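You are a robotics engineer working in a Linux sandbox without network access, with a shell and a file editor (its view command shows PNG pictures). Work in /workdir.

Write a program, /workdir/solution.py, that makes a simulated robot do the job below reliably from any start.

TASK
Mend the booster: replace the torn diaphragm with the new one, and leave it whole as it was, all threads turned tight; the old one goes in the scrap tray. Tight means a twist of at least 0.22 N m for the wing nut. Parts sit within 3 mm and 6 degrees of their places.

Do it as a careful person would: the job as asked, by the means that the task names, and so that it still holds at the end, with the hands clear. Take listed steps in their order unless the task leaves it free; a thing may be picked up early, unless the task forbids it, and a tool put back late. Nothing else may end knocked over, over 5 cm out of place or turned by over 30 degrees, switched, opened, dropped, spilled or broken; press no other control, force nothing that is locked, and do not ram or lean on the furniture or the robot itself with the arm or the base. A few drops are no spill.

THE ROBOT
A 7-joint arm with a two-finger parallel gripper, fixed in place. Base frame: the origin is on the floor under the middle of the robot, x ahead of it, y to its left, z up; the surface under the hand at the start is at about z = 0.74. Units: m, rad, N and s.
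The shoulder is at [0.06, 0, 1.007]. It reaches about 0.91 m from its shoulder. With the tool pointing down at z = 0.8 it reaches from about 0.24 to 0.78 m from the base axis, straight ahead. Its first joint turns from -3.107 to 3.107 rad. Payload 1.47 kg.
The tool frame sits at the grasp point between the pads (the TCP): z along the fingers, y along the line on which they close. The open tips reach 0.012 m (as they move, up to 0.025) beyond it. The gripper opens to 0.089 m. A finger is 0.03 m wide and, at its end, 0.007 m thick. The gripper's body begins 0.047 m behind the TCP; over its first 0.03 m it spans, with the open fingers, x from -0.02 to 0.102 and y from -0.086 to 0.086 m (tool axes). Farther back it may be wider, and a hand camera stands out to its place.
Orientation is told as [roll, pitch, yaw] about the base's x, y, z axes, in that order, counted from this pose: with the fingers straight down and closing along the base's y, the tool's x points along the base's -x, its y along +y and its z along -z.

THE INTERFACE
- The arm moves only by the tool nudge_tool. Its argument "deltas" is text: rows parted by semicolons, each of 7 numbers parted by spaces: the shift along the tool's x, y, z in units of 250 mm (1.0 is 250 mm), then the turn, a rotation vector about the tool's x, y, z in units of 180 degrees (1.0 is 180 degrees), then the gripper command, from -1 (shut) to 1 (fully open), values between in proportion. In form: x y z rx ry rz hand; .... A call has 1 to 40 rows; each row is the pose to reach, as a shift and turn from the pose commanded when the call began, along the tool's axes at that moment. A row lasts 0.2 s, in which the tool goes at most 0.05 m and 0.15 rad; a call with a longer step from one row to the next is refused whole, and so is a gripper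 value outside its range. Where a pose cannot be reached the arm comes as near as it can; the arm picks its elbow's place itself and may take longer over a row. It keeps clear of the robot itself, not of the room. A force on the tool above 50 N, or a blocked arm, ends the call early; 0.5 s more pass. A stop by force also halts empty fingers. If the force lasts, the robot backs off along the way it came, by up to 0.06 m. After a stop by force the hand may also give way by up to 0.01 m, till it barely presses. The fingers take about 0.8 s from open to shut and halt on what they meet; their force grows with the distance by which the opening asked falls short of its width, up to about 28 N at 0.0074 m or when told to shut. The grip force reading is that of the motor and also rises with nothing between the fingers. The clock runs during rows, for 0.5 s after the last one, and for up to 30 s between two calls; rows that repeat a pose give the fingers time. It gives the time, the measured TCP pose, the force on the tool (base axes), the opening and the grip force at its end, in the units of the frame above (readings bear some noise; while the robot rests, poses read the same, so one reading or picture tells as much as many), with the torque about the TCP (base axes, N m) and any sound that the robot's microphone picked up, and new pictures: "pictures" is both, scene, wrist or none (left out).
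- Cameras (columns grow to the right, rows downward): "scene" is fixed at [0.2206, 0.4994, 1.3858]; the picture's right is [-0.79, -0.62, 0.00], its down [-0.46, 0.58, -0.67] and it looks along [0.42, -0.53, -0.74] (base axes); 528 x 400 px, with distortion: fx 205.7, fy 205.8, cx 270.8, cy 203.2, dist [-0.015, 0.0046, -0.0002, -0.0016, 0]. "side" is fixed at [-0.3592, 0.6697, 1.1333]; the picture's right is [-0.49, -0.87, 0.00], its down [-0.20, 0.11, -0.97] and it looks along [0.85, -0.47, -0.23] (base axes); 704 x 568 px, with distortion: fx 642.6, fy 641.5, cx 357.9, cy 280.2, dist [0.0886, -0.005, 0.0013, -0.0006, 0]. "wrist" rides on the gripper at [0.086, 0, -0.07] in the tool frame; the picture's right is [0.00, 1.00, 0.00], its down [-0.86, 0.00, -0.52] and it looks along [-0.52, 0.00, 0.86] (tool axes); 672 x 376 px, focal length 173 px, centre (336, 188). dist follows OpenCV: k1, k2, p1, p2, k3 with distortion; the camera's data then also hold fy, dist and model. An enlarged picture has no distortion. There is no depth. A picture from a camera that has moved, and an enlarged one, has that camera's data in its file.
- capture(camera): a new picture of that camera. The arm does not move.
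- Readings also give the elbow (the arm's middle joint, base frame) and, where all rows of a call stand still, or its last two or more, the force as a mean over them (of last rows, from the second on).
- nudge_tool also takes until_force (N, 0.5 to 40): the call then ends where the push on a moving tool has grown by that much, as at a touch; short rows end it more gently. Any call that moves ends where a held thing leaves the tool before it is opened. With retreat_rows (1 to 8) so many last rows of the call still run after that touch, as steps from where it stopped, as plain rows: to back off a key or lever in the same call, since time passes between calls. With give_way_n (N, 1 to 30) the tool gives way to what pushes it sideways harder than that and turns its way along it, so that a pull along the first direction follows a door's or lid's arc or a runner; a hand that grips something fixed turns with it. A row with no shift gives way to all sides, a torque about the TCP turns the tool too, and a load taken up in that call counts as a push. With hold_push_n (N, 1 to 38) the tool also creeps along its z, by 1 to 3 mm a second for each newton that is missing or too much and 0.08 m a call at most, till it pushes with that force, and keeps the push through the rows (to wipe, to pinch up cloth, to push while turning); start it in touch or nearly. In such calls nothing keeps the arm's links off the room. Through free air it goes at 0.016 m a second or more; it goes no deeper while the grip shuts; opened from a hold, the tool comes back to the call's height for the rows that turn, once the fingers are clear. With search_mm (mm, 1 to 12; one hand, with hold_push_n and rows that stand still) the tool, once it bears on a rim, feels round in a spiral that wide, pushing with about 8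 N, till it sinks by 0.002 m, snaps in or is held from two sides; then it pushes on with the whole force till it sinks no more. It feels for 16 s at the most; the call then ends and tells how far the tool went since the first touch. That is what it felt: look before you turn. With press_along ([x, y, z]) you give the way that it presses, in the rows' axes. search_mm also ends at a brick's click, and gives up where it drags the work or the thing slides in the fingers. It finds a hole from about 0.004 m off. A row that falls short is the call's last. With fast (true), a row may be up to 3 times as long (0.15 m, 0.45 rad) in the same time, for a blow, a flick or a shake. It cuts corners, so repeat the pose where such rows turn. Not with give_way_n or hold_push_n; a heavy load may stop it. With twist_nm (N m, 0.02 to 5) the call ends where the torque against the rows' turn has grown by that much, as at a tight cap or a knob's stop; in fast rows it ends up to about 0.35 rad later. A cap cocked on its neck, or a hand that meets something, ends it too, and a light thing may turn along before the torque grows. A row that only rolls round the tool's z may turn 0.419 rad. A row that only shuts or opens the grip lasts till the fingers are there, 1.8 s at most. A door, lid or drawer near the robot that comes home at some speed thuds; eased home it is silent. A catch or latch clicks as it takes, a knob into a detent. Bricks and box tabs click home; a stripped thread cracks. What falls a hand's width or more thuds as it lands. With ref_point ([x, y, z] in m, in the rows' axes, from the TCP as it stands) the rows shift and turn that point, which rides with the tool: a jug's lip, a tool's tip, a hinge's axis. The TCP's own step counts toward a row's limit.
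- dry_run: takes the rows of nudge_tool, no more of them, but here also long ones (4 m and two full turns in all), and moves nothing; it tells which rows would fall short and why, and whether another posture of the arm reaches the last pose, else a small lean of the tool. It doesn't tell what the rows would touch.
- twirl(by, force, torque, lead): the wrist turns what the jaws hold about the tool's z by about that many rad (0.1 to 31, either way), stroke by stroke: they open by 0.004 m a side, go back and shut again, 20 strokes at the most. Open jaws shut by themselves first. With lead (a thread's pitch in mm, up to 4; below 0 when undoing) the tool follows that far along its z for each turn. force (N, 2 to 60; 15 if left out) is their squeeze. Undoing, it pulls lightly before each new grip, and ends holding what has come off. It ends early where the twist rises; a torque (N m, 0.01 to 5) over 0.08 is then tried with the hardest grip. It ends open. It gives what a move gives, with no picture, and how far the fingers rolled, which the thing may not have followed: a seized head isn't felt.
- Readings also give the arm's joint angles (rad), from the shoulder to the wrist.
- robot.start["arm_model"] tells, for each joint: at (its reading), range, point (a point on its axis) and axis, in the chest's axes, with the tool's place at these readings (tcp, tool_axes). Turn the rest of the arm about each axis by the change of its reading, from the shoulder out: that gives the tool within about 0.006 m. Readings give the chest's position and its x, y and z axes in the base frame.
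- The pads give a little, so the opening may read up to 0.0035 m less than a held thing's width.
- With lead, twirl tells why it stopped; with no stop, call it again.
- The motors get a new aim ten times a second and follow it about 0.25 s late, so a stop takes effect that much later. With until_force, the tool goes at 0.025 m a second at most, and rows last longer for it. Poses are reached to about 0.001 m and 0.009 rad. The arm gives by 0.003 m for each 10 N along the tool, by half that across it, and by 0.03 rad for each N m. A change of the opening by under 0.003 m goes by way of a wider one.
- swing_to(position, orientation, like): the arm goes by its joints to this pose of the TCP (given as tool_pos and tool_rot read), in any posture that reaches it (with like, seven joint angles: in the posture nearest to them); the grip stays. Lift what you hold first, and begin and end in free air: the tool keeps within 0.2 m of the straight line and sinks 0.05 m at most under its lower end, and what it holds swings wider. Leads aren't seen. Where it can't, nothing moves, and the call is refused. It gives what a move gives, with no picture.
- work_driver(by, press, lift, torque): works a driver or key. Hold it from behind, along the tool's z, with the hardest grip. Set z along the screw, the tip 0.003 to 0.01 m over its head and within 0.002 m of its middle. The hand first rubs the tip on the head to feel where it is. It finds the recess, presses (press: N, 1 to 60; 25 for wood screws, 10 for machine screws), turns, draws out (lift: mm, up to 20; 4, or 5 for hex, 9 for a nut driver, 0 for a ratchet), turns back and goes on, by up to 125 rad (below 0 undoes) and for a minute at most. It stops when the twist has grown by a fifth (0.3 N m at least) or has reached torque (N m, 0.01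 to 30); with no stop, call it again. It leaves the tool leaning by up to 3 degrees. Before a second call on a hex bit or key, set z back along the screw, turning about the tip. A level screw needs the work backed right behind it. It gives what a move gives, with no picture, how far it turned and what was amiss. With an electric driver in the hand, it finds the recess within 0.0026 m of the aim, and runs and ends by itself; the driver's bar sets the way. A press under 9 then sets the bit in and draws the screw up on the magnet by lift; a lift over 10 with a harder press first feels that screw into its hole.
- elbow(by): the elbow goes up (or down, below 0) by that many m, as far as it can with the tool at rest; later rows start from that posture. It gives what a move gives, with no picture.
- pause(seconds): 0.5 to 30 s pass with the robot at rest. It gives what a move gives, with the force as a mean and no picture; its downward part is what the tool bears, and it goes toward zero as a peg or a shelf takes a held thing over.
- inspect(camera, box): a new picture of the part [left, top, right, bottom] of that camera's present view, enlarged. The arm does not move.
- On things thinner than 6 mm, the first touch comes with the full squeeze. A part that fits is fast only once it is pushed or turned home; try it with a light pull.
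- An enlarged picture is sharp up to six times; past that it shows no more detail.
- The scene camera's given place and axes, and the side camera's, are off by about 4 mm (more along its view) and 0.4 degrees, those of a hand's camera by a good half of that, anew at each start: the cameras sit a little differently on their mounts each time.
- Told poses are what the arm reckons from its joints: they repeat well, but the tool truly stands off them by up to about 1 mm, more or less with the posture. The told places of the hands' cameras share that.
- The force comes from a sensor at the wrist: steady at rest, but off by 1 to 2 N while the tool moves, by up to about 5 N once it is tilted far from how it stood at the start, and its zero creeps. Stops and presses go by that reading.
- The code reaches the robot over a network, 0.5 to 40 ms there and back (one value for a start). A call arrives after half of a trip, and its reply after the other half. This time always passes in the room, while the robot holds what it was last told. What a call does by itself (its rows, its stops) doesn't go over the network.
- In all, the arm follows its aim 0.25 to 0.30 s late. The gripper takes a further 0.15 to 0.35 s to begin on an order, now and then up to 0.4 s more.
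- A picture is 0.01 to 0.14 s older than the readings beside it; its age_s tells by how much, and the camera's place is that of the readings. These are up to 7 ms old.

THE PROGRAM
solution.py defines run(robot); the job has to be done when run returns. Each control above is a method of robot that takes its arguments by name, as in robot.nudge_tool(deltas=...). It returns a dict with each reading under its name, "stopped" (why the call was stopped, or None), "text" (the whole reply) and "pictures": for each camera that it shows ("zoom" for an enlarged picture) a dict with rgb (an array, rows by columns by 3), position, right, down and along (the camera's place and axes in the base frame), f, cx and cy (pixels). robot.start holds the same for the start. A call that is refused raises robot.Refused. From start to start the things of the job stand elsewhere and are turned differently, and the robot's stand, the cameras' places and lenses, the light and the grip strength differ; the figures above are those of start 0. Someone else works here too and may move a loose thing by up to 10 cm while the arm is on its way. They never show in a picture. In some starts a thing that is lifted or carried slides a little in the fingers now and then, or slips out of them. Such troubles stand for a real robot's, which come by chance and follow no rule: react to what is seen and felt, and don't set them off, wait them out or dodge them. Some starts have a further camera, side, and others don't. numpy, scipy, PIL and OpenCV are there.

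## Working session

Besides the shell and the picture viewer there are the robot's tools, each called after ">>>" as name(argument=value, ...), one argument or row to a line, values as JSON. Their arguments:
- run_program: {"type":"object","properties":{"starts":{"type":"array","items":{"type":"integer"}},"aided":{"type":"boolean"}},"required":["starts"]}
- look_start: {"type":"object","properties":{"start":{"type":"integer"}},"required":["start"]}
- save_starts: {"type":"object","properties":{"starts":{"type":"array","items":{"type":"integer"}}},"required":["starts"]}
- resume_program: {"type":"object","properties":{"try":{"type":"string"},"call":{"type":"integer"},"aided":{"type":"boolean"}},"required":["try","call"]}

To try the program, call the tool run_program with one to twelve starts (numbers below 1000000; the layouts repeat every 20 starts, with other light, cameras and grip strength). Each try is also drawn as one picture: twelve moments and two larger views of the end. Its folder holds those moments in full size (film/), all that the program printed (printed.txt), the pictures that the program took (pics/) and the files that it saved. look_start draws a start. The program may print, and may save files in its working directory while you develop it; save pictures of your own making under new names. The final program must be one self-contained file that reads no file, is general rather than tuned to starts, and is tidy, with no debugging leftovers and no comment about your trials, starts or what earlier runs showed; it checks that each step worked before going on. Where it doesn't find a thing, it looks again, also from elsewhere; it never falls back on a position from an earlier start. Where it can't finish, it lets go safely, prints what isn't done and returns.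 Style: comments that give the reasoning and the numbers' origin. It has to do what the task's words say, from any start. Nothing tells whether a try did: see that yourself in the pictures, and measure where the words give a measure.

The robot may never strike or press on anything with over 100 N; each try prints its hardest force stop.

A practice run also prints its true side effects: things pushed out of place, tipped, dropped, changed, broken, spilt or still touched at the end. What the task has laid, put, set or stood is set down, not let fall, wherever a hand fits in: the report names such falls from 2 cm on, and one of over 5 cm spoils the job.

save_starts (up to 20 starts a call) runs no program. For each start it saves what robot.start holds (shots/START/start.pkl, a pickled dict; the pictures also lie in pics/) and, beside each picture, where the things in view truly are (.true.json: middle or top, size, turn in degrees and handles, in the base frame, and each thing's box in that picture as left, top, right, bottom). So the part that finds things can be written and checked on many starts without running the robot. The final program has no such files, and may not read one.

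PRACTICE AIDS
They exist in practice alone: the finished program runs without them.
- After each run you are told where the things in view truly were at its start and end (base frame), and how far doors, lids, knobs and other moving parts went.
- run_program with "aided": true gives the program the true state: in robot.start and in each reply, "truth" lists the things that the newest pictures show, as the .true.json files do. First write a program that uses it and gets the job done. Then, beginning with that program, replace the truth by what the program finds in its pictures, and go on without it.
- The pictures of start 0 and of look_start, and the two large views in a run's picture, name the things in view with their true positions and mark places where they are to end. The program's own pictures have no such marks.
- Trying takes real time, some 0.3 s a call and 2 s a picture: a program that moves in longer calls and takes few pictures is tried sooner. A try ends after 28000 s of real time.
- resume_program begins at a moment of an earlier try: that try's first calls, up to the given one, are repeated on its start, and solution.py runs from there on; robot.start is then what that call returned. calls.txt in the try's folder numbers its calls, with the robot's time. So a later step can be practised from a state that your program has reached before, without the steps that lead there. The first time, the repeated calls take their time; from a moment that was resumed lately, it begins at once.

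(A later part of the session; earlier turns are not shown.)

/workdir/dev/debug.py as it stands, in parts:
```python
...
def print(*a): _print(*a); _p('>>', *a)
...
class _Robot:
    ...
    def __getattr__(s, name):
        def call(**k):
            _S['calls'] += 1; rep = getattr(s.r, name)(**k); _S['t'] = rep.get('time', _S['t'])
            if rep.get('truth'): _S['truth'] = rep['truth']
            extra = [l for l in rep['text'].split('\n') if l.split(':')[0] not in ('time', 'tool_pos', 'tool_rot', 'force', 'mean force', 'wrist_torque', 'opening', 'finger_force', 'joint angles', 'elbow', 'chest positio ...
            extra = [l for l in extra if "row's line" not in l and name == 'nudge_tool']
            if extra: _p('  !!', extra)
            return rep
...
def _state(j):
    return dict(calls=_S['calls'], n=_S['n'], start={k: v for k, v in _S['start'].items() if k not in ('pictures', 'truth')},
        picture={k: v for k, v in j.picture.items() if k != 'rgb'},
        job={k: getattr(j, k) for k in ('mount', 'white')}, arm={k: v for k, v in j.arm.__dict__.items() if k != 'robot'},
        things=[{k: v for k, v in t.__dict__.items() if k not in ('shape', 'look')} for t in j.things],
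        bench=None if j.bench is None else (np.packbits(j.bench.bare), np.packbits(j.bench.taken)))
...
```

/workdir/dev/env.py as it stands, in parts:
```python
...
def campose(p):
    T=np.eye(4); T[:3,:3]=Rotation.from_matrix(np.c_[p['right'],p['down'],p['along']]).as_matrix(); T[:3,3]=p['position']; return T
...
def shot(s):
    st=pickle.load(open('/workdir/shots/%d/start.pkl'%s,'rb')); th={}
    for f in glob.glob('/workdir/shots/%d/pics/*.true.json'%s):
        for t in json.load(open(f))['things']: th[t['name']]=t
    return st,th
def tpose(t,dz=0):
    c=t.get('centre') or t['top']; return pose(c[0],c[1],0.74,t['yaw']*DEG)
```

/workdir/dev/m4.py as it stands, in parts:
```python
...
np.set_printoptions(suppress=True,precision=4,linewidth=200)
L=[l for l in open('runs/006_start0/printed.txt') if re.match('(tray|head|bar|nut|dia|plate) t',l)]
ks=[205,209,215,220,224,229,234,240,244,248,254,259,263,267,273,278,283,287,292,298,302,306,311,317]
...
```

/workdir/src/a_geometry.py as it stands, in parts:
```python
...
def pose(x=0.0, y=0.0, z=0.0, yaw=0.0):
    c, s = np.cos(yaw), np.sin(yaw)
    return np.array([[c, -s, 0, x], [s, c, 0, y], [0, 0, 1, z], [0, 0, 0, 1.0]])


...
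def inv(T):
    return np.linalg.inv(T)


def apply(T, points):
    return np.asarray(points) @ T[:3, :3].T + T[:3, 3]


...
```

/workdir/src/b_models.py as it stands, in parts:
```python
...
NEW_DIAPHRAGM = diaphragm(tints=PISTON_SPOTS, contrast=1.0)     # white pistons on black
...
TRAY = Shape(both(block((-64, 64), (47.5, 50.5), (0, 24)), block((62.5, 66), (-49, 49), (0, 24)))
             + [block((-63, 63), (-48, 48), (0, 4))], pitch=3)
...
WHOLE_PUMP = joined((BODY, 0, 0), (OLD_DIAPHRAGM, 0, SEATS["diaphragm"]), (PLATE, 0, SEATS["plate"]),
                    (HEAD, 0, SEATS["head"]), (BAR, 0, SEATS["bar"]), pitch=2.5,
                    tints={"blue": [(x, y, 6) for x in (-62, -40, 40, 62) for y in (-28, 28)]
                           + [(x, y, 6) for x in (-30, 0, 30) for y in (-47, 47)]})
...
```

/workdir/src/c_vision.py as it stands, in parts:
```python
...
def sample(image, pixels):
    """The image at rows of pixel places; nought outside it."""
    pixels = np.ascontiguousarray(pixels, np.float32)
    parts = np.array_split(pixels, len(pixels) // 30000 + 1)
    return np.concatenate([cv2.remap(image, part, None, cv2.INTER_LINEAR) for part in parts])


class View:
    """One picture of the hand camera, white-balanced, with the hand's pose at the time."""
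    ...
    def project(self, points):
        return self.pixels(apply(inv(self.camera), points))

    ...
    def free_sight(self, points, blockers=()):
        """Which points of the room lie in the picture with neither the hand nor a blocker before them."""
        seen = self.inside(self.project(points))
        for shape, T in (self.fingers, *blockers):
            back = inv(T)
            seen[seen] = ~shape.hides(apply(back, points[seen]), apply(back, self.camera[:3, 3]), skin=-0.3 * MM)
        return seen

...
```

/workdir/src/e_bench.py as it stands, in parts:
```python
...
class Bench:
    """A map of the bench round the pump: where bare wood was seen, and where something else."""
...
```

```bash
cd /workdir; grep -n "check_hold" runs/01[34]*/printed.txt | sed 's/printed.txt//; s/runs\///' | awk '{ $2=""; print }' | cut -c1-150 | awk 'NR<=260' | python3 -c "
import sys,re
for l in sys.stdin:
    m=re.search(r'\[([^\]]*)\]',l); v=[float(x) for x in m.group(1).split()]
    if abs(v[0])>1.2 or abs(v[3])>5 or abs(v[4])>1 or abs(abs(v[5])-180)>1 and abs(v[5])>1: print(l.rstrip())
"; grep -n "Could not" runs/01[34]*/printed.txt | cut -c1-150
```

```text
013_start1/:48:  c59 check_hold -> [ 3. -0.21 -29.29 -0.08 -1.28 -18.31] truth [0.322, 0.407, 0.934] y117.0 t0 [0.46, 0.41, 0.897] y-45.0 t0
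013_start1/:83:  c110 check_hold -> [ 1.3 -0.17 -26.92 -0.01 -0.04 -17.34] truth [0.32, 0.409, 0.751] y135.0 t0 [0.351, 0.52, 0.935] y117.0 t0
013_start1/:152:  c191 check_hold -> [ 0.05 -0.11 -29.94 0. -1.86 -0.16] truth [0.613, 0.271, 0.809] y180.0 t0
013_start1/:169:  c210 check_hold -> [ 0.07 -0.08 -29.85 1.61 -0.77 -119.42] truth [0.434, 0.435, 0.932] y75.0 t0
013_start1/:173:  c213 check_hold -> [ 0.02 -0.09 -29.73 1.69 -0.82 -119.45] truth [0.436, 0.434, 0.834] y75.0 t2
013_start10/:43:  c56 check_hold -> [ 0.13 -0.2 -26.28 -0.1 0.1 -18.05] truth [0.429, 0.37, 0.934] y117.0 t1 [0.566, 0.374, 0.897] y-45.0 t0
013_start10/:76:  c105 check_hold -> [ 0.2 -0.76 -25.75 -2.51 -0.14 -17.64] truth [0.427, 0.372, 0.751] y134.0 t0 [0.511, 0.287, 0.935] y-63.0 t1
013_start10/:165:  c206 check_hold -> [ 0.49 -0.23 -30.05 -1.13 -1.27 75.1 ] truth [0.718, 0.237, 0.808] y166.0 t1
013_start10/:182:  c224 check_hold -> [ -0.47 -0.21 -30.03 -1.86 -1.08 119.66] truth [0.541, 0.4, 0.932] y75.0 t0
013_start10/:186:  c227 check_hold -> [ -0.51 -0.19 -29.95 -1.91 -1.11 119.64] truth [0.541, 0.4, 0.834] y75.0 t2
013_start13/:45:  c59 check_hold -> [ 0.17 -0.04 -26.73 0.14 0.17 -17.8 ] truth [0.565, 0.06, 0.934] y72.0 t0 [0.665, -0.036, 0.897] y-90.0 t0
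013_start13/:78:  c107 check_hold -> [ -0.19 0.03 -26.55 0.17 0.35 -17.95] truth [0.565, 0.06, 0.751] y90.0 t0 [0.665, 0.12, 0.933] y72.0 t0
013_start13/:164:  c208 check_hold -> [ -0.08 -0.05 -30.64 1.73 -0.4 -134.68] truth [0.666, 0.0, 0.933] y30.0 t0
013_start13/:168:  c211 check_hold -> [ -0.14 -0.08 -30.59 1.6 -0.36 -135.01] truth [0.665, 0.0, 0.834] y30.0 t2
013_start3/:44:  c57 check_hold -> [ -0.1 -0.57 -26.12 -2.71 -0.29 -17.58] truth [0.465, -0.16, 0.934] y-108.0 t0 [0.565, -0.136, 0.897] y-90.0 t0
013_start3/:77:  c104 check_hold -> [ -0.3 0.14 -27.08 -0.01 0.74 -17.65] truth [0.465, -0.161, 0.751] y-90.0 t0 [0.565, 0.02, 0.934] y72.0 t0
013_start3/:252:  c306 check_hold -> [ 0.37 0.13 -26.41 0.11 -0.78 -1.37] truth [0.565, -0.064, 0.934] y82.0 t1 [0.565, 0.02, 0.751] y89.0 t0
014_start11/:53:  c61 check_hold -> [ 0.77 -0.2 -26.13 -0.17 -0.35 -17.15] truth [0.336, 0.251, 0.934] y-63.0 t0 [0.39, 0.339, 0.897] y-45.0 t0
014_start11/:89:  c114 check_hold -> [ 0.61 -0.15 -26.37 -0.07 0.34 -17.47] truth [0.336, 0.25, 0.751] y-46.0 t0 [0.279, 0.449, 0.934] y117.0 t0
014_start11/:162:  c198 check_hold -> [ 0.01 -0.06 -30.03 0.14 -1.79 -0.02] truth [0.541, 0.201, 0.81] y90.0 t0
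014_start11/:180:  c218 check_hold -> [ -0.7 -0.11 -29.85 0.11 -1.98 -0.03] truth [0.363, 0.365, 0.931] y-45.0 t0
014_start11/:184:  c221 check_hold -> [ -0.81 -0.11 -29.72 0.11 -1.98 -0.35] truth [0.364, 0.364, 0.834] y-45.0 t2
014_start12/:48:  c58 check_hold -> [ 0.51 0.49 -25.72 2.48 -0.63 -17.65] truth [0.512, 0.287, 0.933] y-63.0 t0 [0.566, 0.374, 0.897] y-45.0 t0
014_start12/:82:  c106 check_hold -> [ 0.27 -0.07 -26.07 0.08 0.16 -17.84] truth [0.513, 0.286, 0.751] y-45.0 t0 [0.456, 0.483, 0.934] y117.0 t0
014_start12/:173:  c216 check_hold -> [ 0.71 -0.06 -29.23 -1.91 -1.08 120.44] truth [0.54, 0.4, 0.932] y-45.0 t0
014_start12/:177:  c220 check_hold -> [ 0.65 -0.07 -29.13 -1.99 -1.12 120.29] truth [0.541, 0.4, 0.833] y-45.0 t2
014_start12/:278:  c352 check_hold -> [ 0.91 0.04 -26.14 0. -1.08 0.49] truth [0.515, 0.425, 0.897] y131.0 t0 [0.566, 0.374, 0.934] y127.0 t0
014_start13/:47:  c60 check_hold -> [ -0.08 -0.02 -27.18 0.05 0.31 -18.18] truth [0.565, 0.061, 0.933] y71.0 t0 [0.665, -0.036, 0.897] y-90.0 t0
014_start13/:81:  c109 check_hold -> [ -0.71 0.07 -26.89 0.18 0.79 -18.2 ] truth [0.565, 0.06, 0.751] y90.0 t0 [0.665, 0.119, 0.934] y72.0 t0
014_start14/:46:  c56 check_hold -> [ 0.4 -0.17 -26.47 -0.16 -0.32 -17.59] truth [0.442, 0.216, 0.934] y-63.0 t0 [0.496, 0.303, 0.897] y-45.0 t0
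014_start14/:80:  c104 check_hold -> [ 0.11 -0.03 -26.16 -0.02 0.62 -17.85] truth [0.443, 0.215, 0.751] y-46.0 t0 [0.387, 0.413, 0.934] y117.0 t0
014_start14/:171:  c211 check_hold -> [ 0.35 -0.13 -29.99 1.81 -1.21 -119.64] truth [0.47, 0.33, 0.931] y-165.0 t0
014_start14/:175:  c214 check_hold -> [ 0.25 -0.12 -29.88 1.82 -1.22 -119.72] truth [0.471, 0.329, 0.834] y-165.0 t2
014_start14/:261:  c313 check_hold -> [ 0.09 -0.07 -26.58 -0.23 0.31 1.04] truth [0.445, 0.354, 0.934] y133.0 t0 [0.386, 0.414, 0.751] y135.0 t0
014_start15/:47:  c60 check_hold -> [ 0.26 -0.09 -26.88 -0.13 -0.9 -17.83] truth [0.321, 0.408, 0.933] y117.0 t0 [0.46, 0.41, 0.897] y-45.0 t0
014_start15/:83:  c113 check_hold -> [ -0.6 0.51 -24.75 2.41 -0.27 -17.55] truth [0.321, 0.407, 0.751] y135.0 t0 [0.407, 0.321, 0.934] y-63.0 t0
014_start15/:156:  c198 check_hold -> [ -0.33 -0.1 -30.25 -0.11 -1.72 -0.04] truth [0.612, 0.272, 0.809] y180.0 t0
014_start2/:51:  c60 check_hold -> [ 0.01 0. -26.37 0.02 -0.62 -17.34] truth [0.285, 0.372, 0.934] y117.0 t0 [0.425, 0.374, 0.897] y-45.0 t0
014_start2/:87:  c113 check_hold -> [ 0.54 -0.04 -26.86 -0.15 -0.39 -17.63] truth [0.286, 0.371, 0.751] y134.0 t0 [0.372, 0.285, 0.933] y-63.0 t0
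014_start2/:180:  c224 check_hold -> [ -0.22 -0.03 -33.73 -0.41 -1.9 27.41] truth [0.4, 0.4, 0.821] y-45.0 t0
014_start2/:202:  c255 check_hold -> [ -3.84 -0.12 -26.01 -2.29 -0.01 167.88] truth [0.404, 0.397, 0.936] y-176.0 t0
014_start2/:211:  c261 check_hold -> [ -3.86 -0.11 -25.88 -2.53 -0.09 170.72] truth [0.244, 0.442, 0.885] y6.0 t1
014_start2/:271:  c337 check_hold -> [ 0.76 -0.12 -30.58 -2.75 0.17 176.42] truth [0.4, 0.4, 0.932] y-168.0 t1
014_start2/:280:  c343 check_hold -> [ 0.75 -0.12 -30.54 -2.85 0.17 176.44] truth [0.244, 0.443, 0.879] y12.0 t2
014_start4/:47:  c58 check_hold -> [ 0.63 0.24 -27.48 -0.24 -0.08 -17.56] truth [0.515, -0.039, 0.934] y-108.0 t0 [0.615, -0.136, 0.897] y-90.0 t0
014_start4/:84:  c106 check_hold -> [ 0.91 0.36 -28.02 0.29 0.39 -17.4 ] truth [0.516, -0.04, 0.751] y-91.0 t0 [0.615, 0.019, 0.935] y72.0 t0
014_start4/:190:  c232 check_hold -> [ -0.35 0.2 -29.62 2. -1.15 -120.39] truth [0.615, -0.1, 0.933] y-90.0 t1
014_start4/:194:  c236 check_hold -> [ -0.47 0.22 -29.46 2.04 -1.18 -120.52] truth [0.615, -0.101, 0.834] y-90.0 t2
014_start5/:48:  c58 check_hold -> [ 0.4 0.05 -26.66 -0.03 -0.18 -17.93] truth [0.407, 0.181, 0.934] y-63.0 t0 [0.46, 0.268, 0.897] y-45.0 t0
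014_start5/:82:  c107 check_hold -> [ 0.7 0.01 -25.87 -0.1 0.13 -17.15] truth [0.408, 0.179, 0.751] y-45.0 t0 [0.35, 0.377, 0.934] y117.0 t0
014_start5/:217:  c266 check_hold -> [ 1. 0.08 -22.97 23.3 -0.23 -178.2 ] truth [0.438, 0.295, 0.894] y129.0 t17
014_start6/:49:  c56 check_hold -> [ 0.31 -0.12 -27.51 -0.3 -0.84 -17.88] truth [0.322, 0.265, 0.933] y117.0 t0 [0.46, 0.268, 0.897] y-45.0 t0
014_start6/:83:  c106 check_hold -> [ -1.63 -0.53 -25.49 -2.17 1.59 -17.39] truth [0.321, 0.265, 0.751] y135.0 t0 [0.406, 0.181, 0.933] y-63.0 t0
014_start6/:119:  c148 check_hold -> [ 0.11 -0.07 -50.3 1.23 0.24 -177.89] truth [0.251, 0.336, 0.845] y139.0 t0
014_start6/:156:  c193 check_hold -> [ 0.05 -0.05 -30.08 2.64 -0.14 -171.08] truth [0.612, 0.131, 0.808] y-36.0 t0
014_start6/:174:  c214 check_hold -> [ 0.19 -0.04 -30. -0.94 -1.63 59.78] truth [0.435, 0.293, 0.932] y-45.0 t0
014_start6/:178:  c217 check_hold -> [ 0.1 -0.06 -29.84 -0.96 -1.68 59.91] truth [0.435, 0.293, 0.834] y-45.0 t1
014_start6/:261:  c313 check_hold -> [ 0.13 0.01 -26.31 0. -0.09 -1.14] truth [0.409, 0.32, 0.934] y132.0 t1 [0.405, 0.181, 0.751] y-45.0 t0
014_start7/:53:  c60 check_hold -> [ 0.36 -0.19 -27.56 -0.26 -0.19 -18.4 ] truth [0.25, 0.337, 0.933] y117.0 t1 [0.39, 0.339, 0.897] y-45.0 t0
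014_start7/:104:  c133 check_hold -> [ 0.44 -0.18 -26.96 -0.19 -0.51 -17.65] truth [0.25, 0.336, 0.751] y135.0 t0 [0.336, 0.25, 0.934] y-63.0 t0
014_start7/:177:  c219 check_hold -> [ -0.43 -0.1 -30.42 0.14 -1.66 -0.02] truth [0.541, 0.202, 0.809] y90.0 t0
014_start7/:195:  c239 check_hold -> [ 0.19 -0.15 -30.01 1.9 -1.1 -119.95] truth [0.363, 0.365, 0.932] y75.0 t0
014_start7/:199:  c242 check_hold -> [ 0.15 -0.11 -30. 2. -1.09 -117.01] truth [0.364, 0.365, 0.834] y78.0 t2
014_start7/:302:  c375 check_hold -> [ -0.24 -0.14 -27. -0.04 0.42 -1.69] truth [0.339, 0.39, 0.897] y146.0 t0 [0.389, 0.339, 0.934] y135.0 t1
014_start8/:47:  c57 check_hold -> [ 1.63 -0.11 -27.9 -0.05 -0.33 -17.51] truth [0.427, 0.302, 0.933] y-63.0 t0 [0.566, 0.303, 0.897] y-45.0 t0
014_start8/:81:  c106 check_hold -> [ -0.79 0.03 -26.63 -0.05 0.43 -17.48] truth [0.429, 0.302, 0.751] y-45.0 t0 [0.457, 0.415, 0.934] y117.0 t0
014_start8/:289:  c368 check_hold -> [ 0.46 -0.03 -26.81 0.29 -0.23 -1.3 ] truth [0.515, 0.354, 0.897] y131.0 t0 [0.567, 0.305, 0.934] y120.0 t0
014_start9/:52:  c61 check_hold -> [ 1.58 0.2 -27.52 0.06 0.39 -17.52] truth [0.348, 0.45, 0.934] y117.0 t1 [0.46, 0.339, 0.897] y-45.0 t0
014_start9/:86:  c111 check_hold -> [ 1.73 -0.49 -27.61 -2.71 -0.29 -17.82] truth [0.348, 0.45, 0.751] y135.0 t0 [0.518, 0.28, 0.935] y-63.0 t0
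014_start9/:188:  c228 check_hold -> [ 0.3 0.18 -29.15 1.67 -0.81 -120.24] truth [0.434, 0.364, 0.931] y-166.0 t1
014_start9/:192:  c233 check_hold -> [ 0.24 0.21 -29.01 1.82 -0.9 -120.35] truth [0.434, 0.364, 0.834] y-165.0 t2
runs/013_start1/printed.txt:190:Could not put on the valve plate: the part slipped out of the fingers
runs/013_start10/printed.txt:150:Could not put the torn diaphragm in the tray: the torn diaphragm did not get into the tray
runs/013_start13/printed.txt:219:Could not put on the pump head: the pump head did not go in
runs/013_start13/printed.txt:255:Could not put on the pump head: the pump head did not go in
runs/013_start13/printed.txt:291:Could not put on the pump head: the pump head did not go in
runs/013_start13/printed.txt:327:Could not put on the pump head: the pump head did not go in
runs/013_start13/printed.txt:363:Could not put on the pump head: the pump head did not go in
runs/013_start3/printed.txt:197:Could not put on the pump head: the fingers missed the pump head
runs/014_start11/printed.txt:197:Could not put on the valve plate: the valve plate has been moved
runs/014_start13/printed.txt:115:Could not take off the pump head: there is no free place for the pump head
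runs/014_start13/printed.txt:119:Could not take off the pump head: there is no free place for the pump head
runs/014_start13/printed.txt:123:Could not take off the pump head: there is no free place for the pump head
runs/014_start13/printed.txt:127:Could not take off the pump head: there is no free place for the pump head
runs/014_start13/printed.txt:131:Could not take off the pump head: there is no free place for the pump head
runs/014_start14/printed.txt:188:Could not put on the valve plate: the valve plate has been moved
runs/014_start2/printed.txt:156:Could not put the torn diaphragm in the tray: the part slipped out of the fingers
runs/014_start2/printed.txt:205:Could not put on the new diaphragm: the new diaphragm did not go in
runs/014_start2/printed.txt:228:Could not put on the new diaphragm: the new diaphragm did not go in
runs/014_start2/printed.txt:251:Could not put on the new diaphragm: the new diaphragm did not go in
runs/014_start2/printed.txt:274:Could not put on the new diaphragm: the new diaphragm did not go in
runs/014_start2/printed.txt:297:Could not put on the new diaphragm: the new diaphragm did not go in
runs/014_start4/printed.txt:78:Could not take off the second wing nut: the second wing nut is caught
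runs/014_start5/printed.txt:190:Could not put on the valve plate: the valve plate has been moved
runs/014_start5/printed.txt:218:Could not put on the valve plate: the valve plate did not go in
runs/014_start5/printed.txt:223:Could not put on the valve plate: the part slipped out of the fingers
runs/014_start5/printed.txt:229:Could not put on the valve plate: the valve plate is nowhere to be seen
runs/014_start5/printed.txt:236:Could not put on the valve plate: the valve plate is nowhere to be seen
runs/014_start6/printed.txt:227:Could not put on the clamp bar: the clamp bar has been moved
runs/014_start7/printed.txt:47:Could not take off the first wing nut: the first wing nut is caught
runs/014_start8/printed.txt:167:Could not put on the new diaphragm: the new diaphragm has been moved
runs/014_start9/printed.txt:172:Could not put on the new diaphragm: the new diaphragm has been moved
runs/014_start9/printed.txt:241:Could not put on the clamp bar: the clamp bar has been moved
runs/014_start9/printed.txt:268:Could not screw on the first wing nut: the first wing nut has been moved
runs/014_start9/printed.txt:277:Could not screw on the first wing nut: the first wing nut has been moved
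runs/014_start9/printed.txt:286:Could not screw on the first wing nut: the first wing nut has been moved
runs/014_start9/printed.txt:295:Could not screw on the first wing nut: the first wing nut has been moved
runs/014_start9/printed.txt:304:Could not screw on the first wing nut: the first wing nut has been moved
```

```bash
cd /workdir; export OMP_NUM_THREADS=1; sed -n 1,30p runs/014_start9/printed.txt | cut -c1-200; sed -n 160,172p runs/014_start9/printed.txt | cut -c1-200; sed -n 232,280p runs/014_start9/printed.txt | cut -c1-200; grep -h calibrate runs/01[34]*/printed.txt | cut -c1-200
cat > /tmp/y.py <<'E'
exec(open('/workdir/dev/env.py').read())
for s in range(20):
    st,th=shot(s)
    print(s,[(k,t.get('yaw')) for k,t in th.items() if 'diaph' in k or 'pump' in k or 'booster' in k])
E
python3 /tmp/y.py
```

```text
   0.0 c0   == step 0
   0.0 c0   survey 
   0.0 c0       locate v1 WHOLE_PUMP (436.1 368.3 740.0 y-45.5 t0.0) q0.59 moved [ 2.71  3.09  0.    0.    0.   -0.5 ]
  14.6 c4         locate v2 WHOLE_PUMP (3.5 -7.3 -0.0 y-0.1 t0.0) q0.57 moved [ 3.48 -7.25 -0.02  0.    0.   -0.07]
  18.4 c7         locate v4 WHOLE_PUMP (2.9 -3.7 0.5 y0.0 t0.0) q0.55 moved [ 2.92 -3.72  0.47  0.    0.    0.05]
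  22.2 c10        locate v6 WHOLE_PUMP (7.1 -3.7 0.7 y0.1 t0.0) q0.62 moved [ 7.1  -3.65  0.7   0.    0.    0.08]
  26.0 c12        locate v7 WHOLE_PUMP (6.8 -3.4 1.5 y-0.2 t0.0) q0.53 moved [ 6.83 -3.45  1.49  0.    0.   -0.25]
  34.8 c15      touch_down 0.9169 -> True (0.3 0.3 169.3 y-89.9 t0.2) F[-0.4 -0.3  0.7] Tz0.00 w0.0 j7 0.17
  36.0 c16    calibrate (436.1 368.3 740.0 y-45.5 t0.0) ->  pump [435.77 360.94 739.73   0.     0.   -45.51] mount [ 2.21  1.81  2.33  4.32 -1.75 -2.69]
  36.0 c16      locate v3 TRAY_OUTLINE (235.8 8.0 0.0 y0.6 t0.0) q0.66 moved [3.79 0.   0.   0.   0.   0.61]
  36.0 c16      locate v3 TRAY_OUTLINE (258.6 8.6 0.0 y-0.5 t0.0) q0.52 moved [-5.42  0.57  0.    0.    0.   -0.53]
  36.0 c16      locate v3 TRAY_OUTLINE (207.6 11.9 0.0 y-1.4 t0.0) q0.57 moved [ 7.56 -4.06  0.    0.    0.   -1.44]
  36.0 c16      locate v5 TRAY_OUTLINE (236.1 8.8 0.0 y-0.2 t0.0) q0.70 moved [ 4.13  0.81  0.    0.    0.   -0.18]
  36.0 c16      locate v5 TRAY_OUTLINE (253.4 8.7 0.0 y-0.1 t0.0) q0.56 moved [-10.59  -7.27   0.     0.     0.    -0.15]
  36.0 c16      locate v5 TRAY_OUTLINE (214.3 8.9 0.0 y-0.2 t0.0) q0.59 moved [14.33  0.87  0.    0.    0.   -0.24]
  36.0 c16      locate v3 NEW_DIAPHRAGM (0.7 -129.3 0.0 y49.1 t0.0) q0.87 moved [ 0.04 -0.95  0.    0.    0.    4.09]
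  36.0 c16      locate v3 NEW_DIAPHRAGM (-0.8 -11.6 0.0 y38.8 t0.0) q0.53 moved [-0.51  0.68  0.    0.    0.   -6.2 ]
  36.0 c16      locate v5 NEW_DIAPHRAGM (-0.4 -127.1 0.0 y49.3 t0.0) q0.78 moved [0.9  1.41 0.   0.   0.   4.25]
  36.0 c16      locate v8 NEW_DIAPHRAGM (1.2 -127.3 0.0 y49.4 t0.0) q0.82 moved [1.79 0.16 0.   0.   0.   4.39]
  36.0 c16  == step 1
  36.0 c16  take_off first wing nut
  36.0 c16    take first wing nut
  36.0 c16      find first wing nut
  42.4 c18          locate v9 NUT (-35.2 0.2 146.0 y-1.0 t0.0) q0.83 moved [ 0.84  0.19  0.    0.    0.   -1.  ]
  42.4 c18      best_grasp first wing nut ->  (-35.2 0.2 173.5 y-1.0 t0.0) w34
  46.6 c21      settle (-35.2 0.2 200.3 y-1.0 t0.0) ->  (-34.8 0.0 199.4 y-1.0 t0.3) F[ 0.1  0.  -0.3] Tz0.00 w34.5 j7 -1.26
  46.6 c22        locate v10 NUT (-34.4 0.2 146.0 y-0.9 t0.0) q0.72 moved [0.8  0.01 0.   0.   0.   0.13]
  48.6 c23      glide 0.9132 -> True (-35.0 0.2 173.1 y-1.0 t0.3) F[ 0.  -0.1  0. ] Tz0.00 w34.5 j7 -1.24
  50.3 c24      shut_on first wing nut ->  (-35.4 0.6 173.3 y-1.0 t0.2) F[-0.1  0.4 -0.1] Tz0.01 w14.7 j7 -1.24
  50.3 c24      unscrew first wing nut
 420.7 c199     touch_down 0.7729 -> True (234.6 12.6 34.9 y135.0 t1.5) F[0.  0.  0.2] Tz-0.01 w52.0 j7 2.02
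 423.4 c201   find torn diaphragm
 426.6 c203       locate v36 OLD_DIAPHRAGM (234.5 9.8 4.0 y-44.9 t0.0) q0.65 moved [ 1.05 -0.86  0.    0.    0.   -0.15]
 426.6 c204     locate v37 TRAY_OUTLINE (239.6 11.2 0.0 y-0.4 t0.0) q0.61 moved [ 5.23  0.05  0.    0.    0.   -0.49]
 426.6 c204 == step 7
 426.6 c204 put_on new diaphragm
 426.6 c204   take new diaphragm
 426.6 c204     find new diaphragm
 430.2 c206         locate v38 NEW_DIAPHRAGM (0.3 -126.6 0.0 y49.3 t0.0) q0.74 moved [1.78 2.12 0.   0.   0.   0.16]
 430.2 c206     best_grasp new diaphragm ->  (0.3 -126.6 31.3 y169.3 t0.0) w72
 434.9 c209     settle (0.3 -126.6 48.3 y169.3 t0.0) ->  (-0.0 -127.1 46.9 y169.2 t0.3) F[ 0.1  0.  -0.3] Tz-0.01 w72.0 j7 1.84
 434.9 c210       locate v39 NEW_DIAPHRAGM (-0.1 -126.7 0.0 y51.0 t0.0) q0.03 moved [-0.31  0.23  0.    0.    0.    1.73]
Could not put on the new diaphragm: the new diaphragm has been moved
 562.9 c289     locate v54 HEAD (0.1 -0.1 104.5 y-0.2 t0.2) q0.77 moved [-0.44 -0.75  0.25 -0.26  0.26 -0.14]
 562.9 c289 == step 10
 562.9 c289 put_on clamp bar
 562.9 c289   take clamp bar
 562.9 c289     find clamp bar
 569.8 c292         locate v55 BAR (-101.2 -101.1 0.0 y179.8 t0.0) q0.76 moved [ 0.11  0.09  0.    0.    0.   -0.13]
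 569.8 c292     best_grasp clamp bar ->  (-101.2 -101.1 27.0 y-0.2 t0.0) w40
 575.6 c296     settle (-101.2 -101.1 43.0 y-0.2 t0.0) ->  (-100.9 -100.8 42.7 y-0.1 t0.1) F[ 0.4  0.1 -0.1] Tz-0.01 w40.0 j7 -1.22
 575.6 c297       locate v56 BAR (-99.5 -99.5 0.0 y179.7 t0.0) q0.84 moved [-1.73 -1.63  0.    0.    0.   -0.09]
Could not put on the clamp bar: the clamp bar has been moved
 575.6 c297 let_go 
 578.9 c299 put_on clamp bar
 578.9 c299   take clamp bar
 578.9 c299     find clamp bar
 581.6 c302         locate v57 BAR (-99.9 -101.2 0.0 y179.9 t0.0) q0.64 moved [0.41 1.74 0.   0.   0.   0.18]
 581.6 c302     best_grasp clamp bar ->  (-99.9 -101.2 27.0 y-0.1 t0.0) w40
 587.2 c306     settle (-99.9 -101.2 43.0 y-0.1 t0.0) ->  (-99.5 -101.0 42.6 y-0.1 t0.1) F[ 0.3 -0.1 -0.1] Tz-0.01 w39.6 j7 -1.22
 587.2 c307       locate v58 BAR (-99.5 -99.7 0.0 y179.7 t0.0) q0.84 moved [-0.39 -1.47  0.    0.    0.   -0.17]
 588.8 c308     glide 0.7667 -> True (-99.5 -100.6 26.4 y-0.1 t0.1) F[ 0.5 -0.1 -0.1] Tz-0.01 w39.6 j7 -1.19
 590.5 c309     shut_on clamp bar ->  (-99.5 -100.5 26.5 y-0.1 t0.1) F[ 0.4  0.1 -0.1] Tz0.00 w20.0 j7 -1.18
 591.5 c310     glide 0.7767 -> True (-99.5 -100.9 36.5 y-0.1 t0.1) F[ 0.4  0.1 -0.5] Tz-0.02 w20.0 j7 -1.20
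 591.5 c310   insert clamp bar 158.8000 136.0000
 599.2 c314         locate v59 BAR (1.0 -0.7 183.6 y0.4 t0.4) q0.89 moved [-0.21  0.14  0.88  0.    0.23  0.21]
 599.2 c314     check_hold  ->  [  -0.27    0.14  -25.59   -0.54   -0.   -179.95] truth [0.435, 0.363, 0.928] y-44.0 t1
 601.8 c316     settle (-0.1 0.1 192.4 y180.0 t0.3) ->  (0.3 0.2 192.8 y179.9 t0.2) F[ 0.3  0.1 -0.3] Tz-0.01 w20.0 j7 1.61
 604.3 c317     touch_down 0.9241 -> False (0.3 0.3 179.4 y179.9 t0.2) F[ 0.3  0.  -0.3] Tz-0.01 w20.0 j7 1.62
 607.0 c318     touch_down 0.9013 -> True (-0.2 0.6 162.4 y179.9 t0.2) F[ 0.4 -0.2  0.7] Tz-0.01 w20.0 j7 1.62
 612.7 c323     locate v60 BAR (0.1 -0.3 136.8 y0.1 t1.1) q0.89 moved [ 0.05 -0.81 -0.02 -1.15 -0.14  0.12]
 612.7 c323 == step 11
 612.7 c323 screw_on first wing nut
 612.7 c323   take first wing nut
 612.7 c323     find first wing nut
 619.4 c326         locate v61 NUT (-122.2 -1.9 0.0 y0.5 t0.0) q0.71 moved [-0.31 -0.26  0.    0.    0.    0.99]
 619.4 c326     best_grasp first wing nut ->  (-122.2 -1.9 27.5 y0.5 t0.0) w34
 625.4 c330     settle (-122.2 -1.9 54.3 y0.5 t0.0) ->  (-121.5 -1.9 53.9 y0.5 t0.1) F[ 0.4 -0.1 -0.1] Tz-0.02 w34.0 j7 -1.08
 625.4 c331       locate v62 NUT (-120.3 -0.5 0.0 y-0.9 t0.0) q0.78 moved [ 1.91  1.41  0.    0.    0.   -1.39]
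Could not screw on the first wing nut: the first wing nut has been moved
 625.4 c331 let_go 
 628.8 c333 screw_on first wing nut
 628.8 c333   take first wing nut
 628.8 c333     find first wing nut
 631.7 c336         locate v63 NUT (-122.2 -2.0 0.0 y-0.8 t0.0) q0.72 moved [-1.86 -1.52  0.    0.    0.    0.11]
 631.7 c336     best_grasp first wing nut ->  (-122.2 -2.0 27.5 y-0.8 t0.0) w34
 638.6 c341     settle (-122.2 -2.0 54.3 y-0.8 t0.0) ->  (-122.3 -2.3 53.4 y-1.2 t0.0) F[ 0.5 -0.2  0. ] Tz-0.01 w34.5 j7 -1.05
 638.6 c342       locate v64 NUT (-120.2 -0.6 0.0 y-0.9 t0.0) q0.77 moved [ 1.97  1.4   0.    0.    0.   -0.07]
Could not screw on the first wing nut: the first wing nut has been moved
 638.6 c342 let_go 
 641.7 c344 screw_on first wing nut
 641.7 c344   take first wing nut
  33.4 c15    calibrate (436.0 431.8 740.0 y-45.5 t0.0) ->  pump [435.75 433.72 739.53   0.     0.   -45.46] mount [ 0.72 -1.24 -0.48  0.98 -1.08  4.97]
  36.7 c16    calibrate (540.1 402.1 740.0 y-44.8 t0.0) ->  pump [540.75 399.05 739.83   0.     0.   -45.3 ] mount [ 1.42 -0.17 -0.62 -0.32 -7.7   3.8 ]
  33.6 c15    calibrate (662.7 -3.7 740.0 y89.6 t0.0) ->  pump [664.8   -0.23 739.83   0.     0.   -89.98] mount [ 0.85 -1.61 -2.97  0.95  3.86 -4.83]
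  36.6 c16    calibrate (562.1 -99.3 740.0 y89.5 t0.0) ->  pump [ 565.11 -100.15  740.13    0.      0.    -89.99] mount [-0.42 -0.13  0.76 -2.82 -2.11 -2.39]
  33.1 c15    calibrate (360.1 366.1 740.0 y-44.5 t0.0) ->  pump [363.34 364.23 739.63   0.     0.   -44.91] mount [-2.57 -0.4   0.4  -1.91  2.71  3.03]
  36.0 c16    calibrate (535.5 396.1 740.0 y-44.4 t0.0) ->  pump [540.03 400.25 739.23   0.     0.   -44.98] mount [0.81 1.29 2.57 0.81 1.59 5.97]
  32.7 c15    calibrate (662.7 -3.7 740.0 y89.6 t0.0) ->  pump [664.85  -0.43 739.83  -0.    -0.   -90.09] mount [ 1.1  -1.99 -2.91  0.29  2.6  -2.95]
  27.5 c14    calibrate (466.7 328.9 740.0 y-44.8 t0.0) ->  pump [470.62 328.82 739.93   0.     0.   -45.03] mount [-0.32  0.72 -0.47 -2.15 -0.92  4.88]
  31.2 c15    calibrate (431.0 430.6 740.0 y-44.8 t0.0) ->  pump [434.86 434.71 739.93   0.     0.   -45.07] mount [ 0.4   1.83 -8.05  2.52  3.13  2.54]
  32.5 c15    calibrate (398.5 396.1 740.0 y-45.3 t0.0) ->  pump [399.83 399.69 740.63   0.     0.   -44.9 ] mount [ 0.08 -0.03  0.4  -4.42  5.92 -2.77]
  35.1 c16    calibrate (613.0 -103.0 740.0 y89.3 t0.0) ->  pump [ 613.7  -101.04  738.63   -0.     -0.    -90.24] mount [ 0.7  -0.17 -1.42 -1.63  1.02  0.24]
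  35.4 c16    calibrate (426.6 292.8 740.0 y-45.4 t0.0) ->  pump [434.69 293.63 739.73   0.     0.   -44.86] mount [-0.16  3.92  4.02 -4.4   3.31 -0.48]
  30.1 c15    calibrate (435.4 291.7 740.0 y-45.3 t0.0) ->  pump [434.86 293.41 739.63   0.     0.   -45.06] mount [ 1.75  0.14 -1.72  4.11 -3.39 -0.17]
  33.8 c15    calibrate (364.7 360.7 740.0 y-45.5 t0.0) ->  pump [363.9  364.36 739.93   0.     0.   -45.05] mount [ 2.94 -1.36  0.9  -2.09  2.44 -2.86]
  31.3 c15    calibrate (537.8 328.0 740.0 y-45.7 t0.0) ->  pump [541.01 328.7  739.93   0.     0.   -45.04] mount [ 1.91  0.71  4.26 -0.98 -0.01 -5.35]
  36.0 c16    calibrate (436.1 368.3 740.0 y-45.5 t0.0) ->  pump [435.77 360.94 739.73   0.     0.   -45.51] mount [ 2.21  1.81  2.33  4.32 -1.75 -2.69]
0 [('diaphragm', 89.0), ('pump head', -45.0), ('torn diaphragm', -45.0)]
1 [('diaphragm', -118.0), ('pump head', -45.0), ('torn diaphragm', -45.0)]
2 [('diaphragm', 103.0), ('pump head', -45.0), ('torn diaphragm', -45.0)]
3 [('diaphragm', 148.0), ('pump head', -90.0), ('torn diaphragm', -90.0)]
4 [('diaphragm', 69.0), ('pump head', -90.0), ('torn diaphragm', -90.0)]
5 [('diaphragm', -42.0), ('pump head', -45.0), ('torn diaphragm', -45.0)]
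6 [('diaphragm', 108.0), ('pump head', -45.0), ('torn diaphragm', -45.0)]
7 [('diaphragm', -125.0), ('pump head', -45.0), ('torn diaphragm', -45.0)]
8 [('diaphragm', -46.0), ('pump head', -45.0), ('torn diaphragm', -45.0)]
9 [('diaphragm', 4.0), ('pump head', -45.0), ('torn diaphragm', -45.0)]
10 [('diaphragm', 54.0), ('pump head', -45.0), ('torn diaphragm', -45.0)]
11 [('diaphragm', -17.0), ('pump head', -45.0), ('torn diaphragm', -45.0)]
12 [('diaphragm', -54.0), ('pump head', -45.0), ('torn diaphragm', -45.0)]
13 [('diaphragm', -157.0), ('pump head', -90.0), ('torn diaphragm', -90.0)]
14 [('diaphragm', 29.0), ('pump head', -45.0), ('torn diaphragm', -45.0)]
15 [('diaphragm', 105.0), ('pump head', -45.0), ('torn diaphragm', -45.0)]
16 [('diaphragm', -88.0), ('pump head', -90.0), ('torn diaphragm', -90.0)]
17 [('diaphragm', 153.0), ('pump head', -90.0), ('torn diaphragm', -90.0)]
18 [('diaphragm', -77.0), ('pump head', -45.0), ('torn diaphragm', -45.0)]
19 [('diaphragm', 12.0), ('pump head', -45.0), ('torn diaphragm', -45.0)]
```

```bash
cd /workdir; grep -n "feel_in" runs/01[34]*/printed.txt | cut -c1-170; sed -n 70,84p runs/014_start4/printed.txt | cut -c1-170;  sed -n 40,52p runs/014_start7/printed.txt | cut -c1-170; grep -n "set_down" runs/014_start13/printed.txt runs/013_start13/printed.txt | cut -c1-120; sed -n 138,152p runs/013_start10/printed.txt | cut -c1-200
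python3 - <<'E'
import cv2,numpy as np
ims=[cv2.resize(cv2.imread('/workdir/runs/%s/bench.png'%r),None,fx=3,fy=3,interpolation=0) for r in ('014_start13','013_start13','014_start4','014_start12')]
w=cv2.imread('/workdir/runs/014_start13/view003.jpg'); w2=cv2.imread('/workdir/runs/014_start13/view008.jpg')
top=np.hstack(ims[:3]); bot=np.hstack([w,w2]); W=max(top.shape[1],bot.shape[1])
cv2.imwrite('/workdir/v/a.png',np.vstack([cv2.copyMakeBorder(i,0,0,0,W-i.shape[1],0) for i in (top,bot)]))
E
```

```text
runs/014_start14/printed.txt:246: 585.9 c294     feel_in  -> True (0.1 -0.9 162.9 y179.6 t1.0) F[-1.6 -0.4  6.8] Tz0.01 w20.2 j7 1.47
runs/014_start5/printed.txt:211: 506.9 c262     feel_in  -> True (0.9 3.4 170.7 y-178.5 t1.9) F[ 0.2 -0.5  6.9] Tz0.02 w51.6 j7 0.95
runs/014_start5/printed.txt:214: 516.2 c264     feel_in  -> True (1.4 2.9 169.7 y-178.4 t2.5) F[-0.1 -0.7  7.8] Tz0.05 w51.6 j7 0.94
runs/014_start7/printed.txt:276: 643.4 c333     feel_in  -> True (-34.5 -0.1 178.2 y9.6 t1.0) F[-0.2 -2.1  6.8] Tz0.01 w14.7 j7 -1.55
 230.5 c90        turn_nut second wing nut 3.1416 ->  (35.6 0.4 177.5 y-13.3 t0.1) F[ 0.9 -0.2 -1.5] Tz-0.04 w14.4 j7 -1.13
 237.1 c92        turn_nut second wing nut 3.1416 ->  (35.7 0.5 178.2 y-13.5 t0.3) F[ 1.  -0.3 -0.8] Tz0.01 w14.4 j7 -1.13
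 243.9 c94        turn_nut second wing nut 3.1416 ->  (35.7 0.5 178.5 y-13.5 t0.3) F[ 0.9 -0.2 -1.7] Tz-0.02 w14.4 j7 -1.13
 251.1 c96        turn_nut second wing nut 3.1416 ->  (35.1 0.3 179.0 y-13.3 t0.2) F[ 3.8  0.3 -2.2] Tz-0.03 w14.4 j7 -1.13
 253.0 c98        holds_to_thread  -> True (35.2 0.3 179.0 y-13.3 t0.2) F[ 3.9  0.2 -0.3] Tz-0.02 w14.4 j7 -1.13
 259.9 c100       turn_nut second wing nut 3.1416 ->  (36.0 0.1 180.1 y-13.5 t0.3) F[ 0.3 -0.4 -0.4] Tz0.00 w14.4 j7 -1.13
 261.8 c102       holds_to_thread  -> False (35.6 0.3 179.5 y-13.6 t0.3) F[ 1.2 -0.4 -0.5] Tz0.00 w14.4 j7 -1.13
 263.0 c103     glide 0.9328 -> False (35.6 0.3 179.3 y-13.6 t0.3) F[ 1.8 -0.5 -2.4] Tz0.01 w14.4 j7 -1.13
Could not take off the second wing nut: the second wing nut is caught
 263.0 c103 let_go 
 264.9 c104   glide 0.9490 -> True (34.9 -0.3 210.8 y-13.6 t0.3) F[ 0.1 -0.3 -0.5] Tz0.00 w14.4 j7 -1.16
 264.9 c104   park second wing nut
 268.1 c105     set_down (-120.0 0.0 0.0 y-0.1 t0.0)
 268.1 c106           locate v15 NUT (-118.6 0.3 182.8 y-17.6 t0.1) q0.79 moved [  1.26   0.25  -0.66   0.04   0.26 -17.32]
 268.1 c106       check_hold  ->  [  0.91   0.36 -28.02   0.29   0.39 -17.4 ] truth [0.516, -0.04, 0.751] y-91.0 t0 [0.615, 0.019, 0.935] y72.0 t0
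 123.1 c46        turn_nut first wing nut 3.1416 ->  (-36.2 -0.2 178.8 y9.4 t0.1) F[-0.1 -0.6  0.1] Tz-0.01 w14.4 j7 -1.52
 125.1 c48        holds_to_thread  -> True (-36.2 -0.2 178.8 y9.2 t0.1) F[ 0.1 -0.4 -0.2] Tz0.03 w14.4 j7 -1.52
 131.7 c50        turn_nut first wing nut 3.1416 ->  (-35.8 -0.0 179.1 y9.5 t0.2) F[ 0.6 -0.1 -0.1] Tz-0.03 w14.4 j7 -1.53
 133.7 c52        holds_to_thread  -> True (-35.8 -0.0 179.1 y9.5 t0.2) F[ 0.2 -0.3  0.2] Tz0.03 w14.4 j7 -1.52
 141.0 c54        turn_nut first wing nut 3.1416 ->  (-35.7 -0.2 179.6 y9.4 t0.3) F[ 0.4 -0.4 -0.3] Tz-0.01 w14.4 j7 -1.52
 143.0 c56        holds_to_thread  -> False (-36.1 -0.1 179.2 y9.5 t0.2) F[ 0.6  0.4 -0.7] Tz0.00 w14.4 j7 -1.52
 144.1 c57      glide 0.9338 -> False (-36.0 -0.1 179.0 y9.4 t0.1) F[ 1.6  1.6 -2.3] Tz0.01 w14.4 j7 -1.52
Could not take off the first wing nut: the first wing nut is caught
 144.1 c57  let_go 
 146.1 c58    glide 0.9500 -> True (-35.7 -0.4 211.2 y9.4 t0.2) F[ 0.2 -0.4 -0.3] Tz0.00 w14.1 j7 -1.54
 146.1 c58    park first wing nut
 149.7 c59      set_down (-60.0 -100.0 0.0 y-0.0 t0.0)
 149.7 c60            locate v11 NUT (-60.3 -100.1 182.8 y-18.3 t0.3) q0.86 moved [ -0.48   0.09  -0.5   -0.04  -0.29 -18.39]
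runs/014_start13/printed.txt:45: 148.7 c59      set_down (-60.0 -100.0 0.0 y0.2 t0.0)
runs/014_start13/printed.txt:79: 273.8 c108     set_down (-120.0 0.0 0.0 y0.2 t0.0)
runs/014_start13/printed.txt:97: 310.8 c130     set_down (100.0 -100.0 0.0 y-180.0 t0.0)
runs/013_start13/printed.txt:43: 151.3 c58      set_down (-60.0 -100.0 0.0 y0.1 t0.0)
runs/013_start13/printed.txt:76: 274.8 c106     set_down (-120.0 0.0 0.0 y0.1 t0.0)
runs/013_start13/printed.txt:93: 310.9 c126     set_down (100.0 -100.0 0.0 y-0.0 t0.0)
runs/013_start13/printed.txt:110: 343.7 c146     set_down (-280.0 -40.0 0.0 y-179.9 t0.0)
runs/013_start13/printed.txt:127: 377.2 c166     set_down (-160.0 -60.0 0.0 y-0.1 t0.0)
runs/013_start13/printed.txt:145: 418.0 c187   set_down (240.7 10.0 4.0 y45.1 t0.0)
runs/013_start13/printed.txt:223: 580.2 c271     set_down (-180.0 -60.0 0.0 y-179.7 t0.0)
runs/013_start13/printed.txt:259: 656.1 c311     set_down (-180.0 -60.0 0.0 y-179.9 t0.0)
runs/013_start13/printed.txt:295: 731.1 c350     set_down (-180.0 -60.0 0.0 y-180.0 t0.0)
runs/013_start13/printed.txt:331: 806.5 c390     set_down (-180.0 -60.0 0.0 y180.0 t0.0)
runs/013_start13/printed.txt:367: 883.1 c431     set_down (-180.0 -60.0 0.0 y179.8 t0.0)
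 396.9 c179     glide 0.8431 -> True (-0.2 0.1 102.8 y-180.0 t0.1) F[ 0.1 -0.4  0.8] Tz-0.01 w71.6 j7 1.75
 398.6 c180     shut_on torn diaphragm ->  (-0.1 0.1 103.2 y-180.0 t0.1) F[-0.1 -0.4  0.9] Tz-0.01 w51.8 j7 1.75
 403.0 c181     glide 0.9378 -> True (-0.0 0.5 198.0 y-180.0 t0.1) F[-0.2 -0.4 -0.1] Tz-0.03 w51.8 j7 1.70
 403.0 c181   find scrap tray
 407.1 c184       locate v28 TRAY (239.9 11.6 0.0 y0.1 t0.0) q0.44 moved [0.15 4.52 0.   0.   0.   0.39]
 410.6 c185   set_down (239.9 11.6 4.0 y-44.9 t0.0)
 410.6 c186         locate v29 OLD_DIAPHRAGM (240.1 11.5 60.6 y-44.6 t1.8) q0.78 moved [-0.59 -0.13  1.23 -0.   -1.72  0.01]
 410.6 c186     check_hold  ->  [   0.     -0.13  -29.92    2.88   -0.   -179.96] truth [0.718, 0.237, 0.808] y-90.0 t0
 416.4 c188     touch_down 0.7737 -> True (239.5 13.1 35.5 y135.0 t1.5) F[-0.5 -0.2  1.3] Tz-0.01 w51.8 j7 2.08
 419.1 c190   find torn diaphragm
 422.2 c192       locate v30 OLD_DIAPHRAGM (239.5 12.1 4.0 y-45.1 t0.0) q0.65 moved [-0.59  0.04  0.    0.    0.   -0.22]
 422.2 c193     locate v31 TRAY (239.6 11.8 0.0 y-0.1 t0.0) q0.37 moved [-0.23  0.13  0.    0.    0.   -0.19]
Could not put the torn diaphragm in the tray: the torn diaphragm did not get into the tray
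 422.2 c193 let_go 
 423.7 c194 scrap torn diaphragm
```

View /workdir/v/a.png

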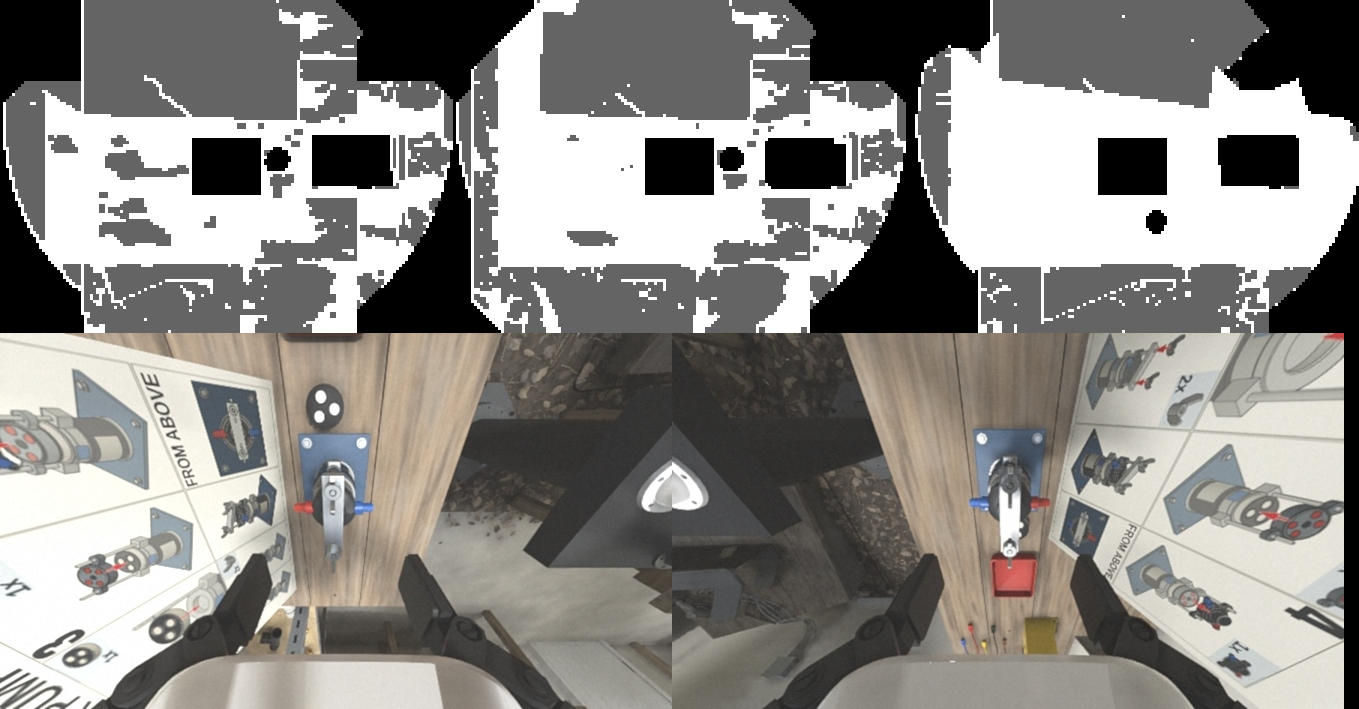

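```bash
cd /workdir; export OMP_NUM_THREADS=1; cat > dev/b1.py <<'E'
exec(open('/workdir/dev/env.py').read())
import matplotlib; matplotlib.use('Agg'); import matplotlib.pyplot as plt
fig,ax=plt.subplots(4,5,figsize=(20,14))
for s in range(20):
    st,th=shot(s); p=st['pictures']['wrist']; grey=np.median(p['rgb'][335:370,230:440],axis=(0,1))
    hand=pose(*st['tool_pos']); hand[:3,:3]=Rotation.from_euler('xyz',st['tool_rot']).as_matrix()
    v=View(p,hand,0.0888,inv(hand)@campose(p),grey/grey.mean()); pump=tpose(th['pump head']); b=Bench(pump)
    loc=apply(inv(pump),b.cells); bl=[(WHOLE_PUMP,pump),(TRAY,tpose(th['scrap tray']))]+([(NEW_DIAPHRAGM,tpose(th['diaphragm']))] if 'diaphragm' in th else [])
    seen=(np.linalg.norm((b.cells-v.camera[:3,3])[:,:2],axis=1)<0.55); seen[seen]=v.free_sight(b.cells[seen],bl)
    L=np.log(sample(v.smooth,v.project(b.cells)[None])[0]+5)
    wood=seen&(loc[:,0]>-.34)&(loc[:,0]<.42)&(loc[:,1]>-.18)&(loc[:,1]<.08); leaf=seen&(loc[:,1]>.2)&(np.abs(loc[:,0])<.1); off=seen&(loc[:,1]<-.22)
    a=ax.flat[s]
    for m,c in ((off,'g'),(leaf,'b'),(wood,'r')): a.plot((L[m,0]-L[m,2]),L[m,1],c+'.',ms=1)
    a.set_xlim(-.3,.9); a.set_ylim(3,5.6); a.set_title(str(s))
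plt.tight_layout(); plt.savefig('v/a.png',dpi=80)
E
python3 dev/b1.py
```

```text
Traceback (most recent call last):
  File "/workdir/dev/b1.py", line 2, in <module>
    import matplotlib; matplotlib.use('Agg'); import matplotlib.pyplot as plt
    ^^^^^^^^^^^^^^^^^
ModuleNotFoundError: No module named 'matplotlib'
```

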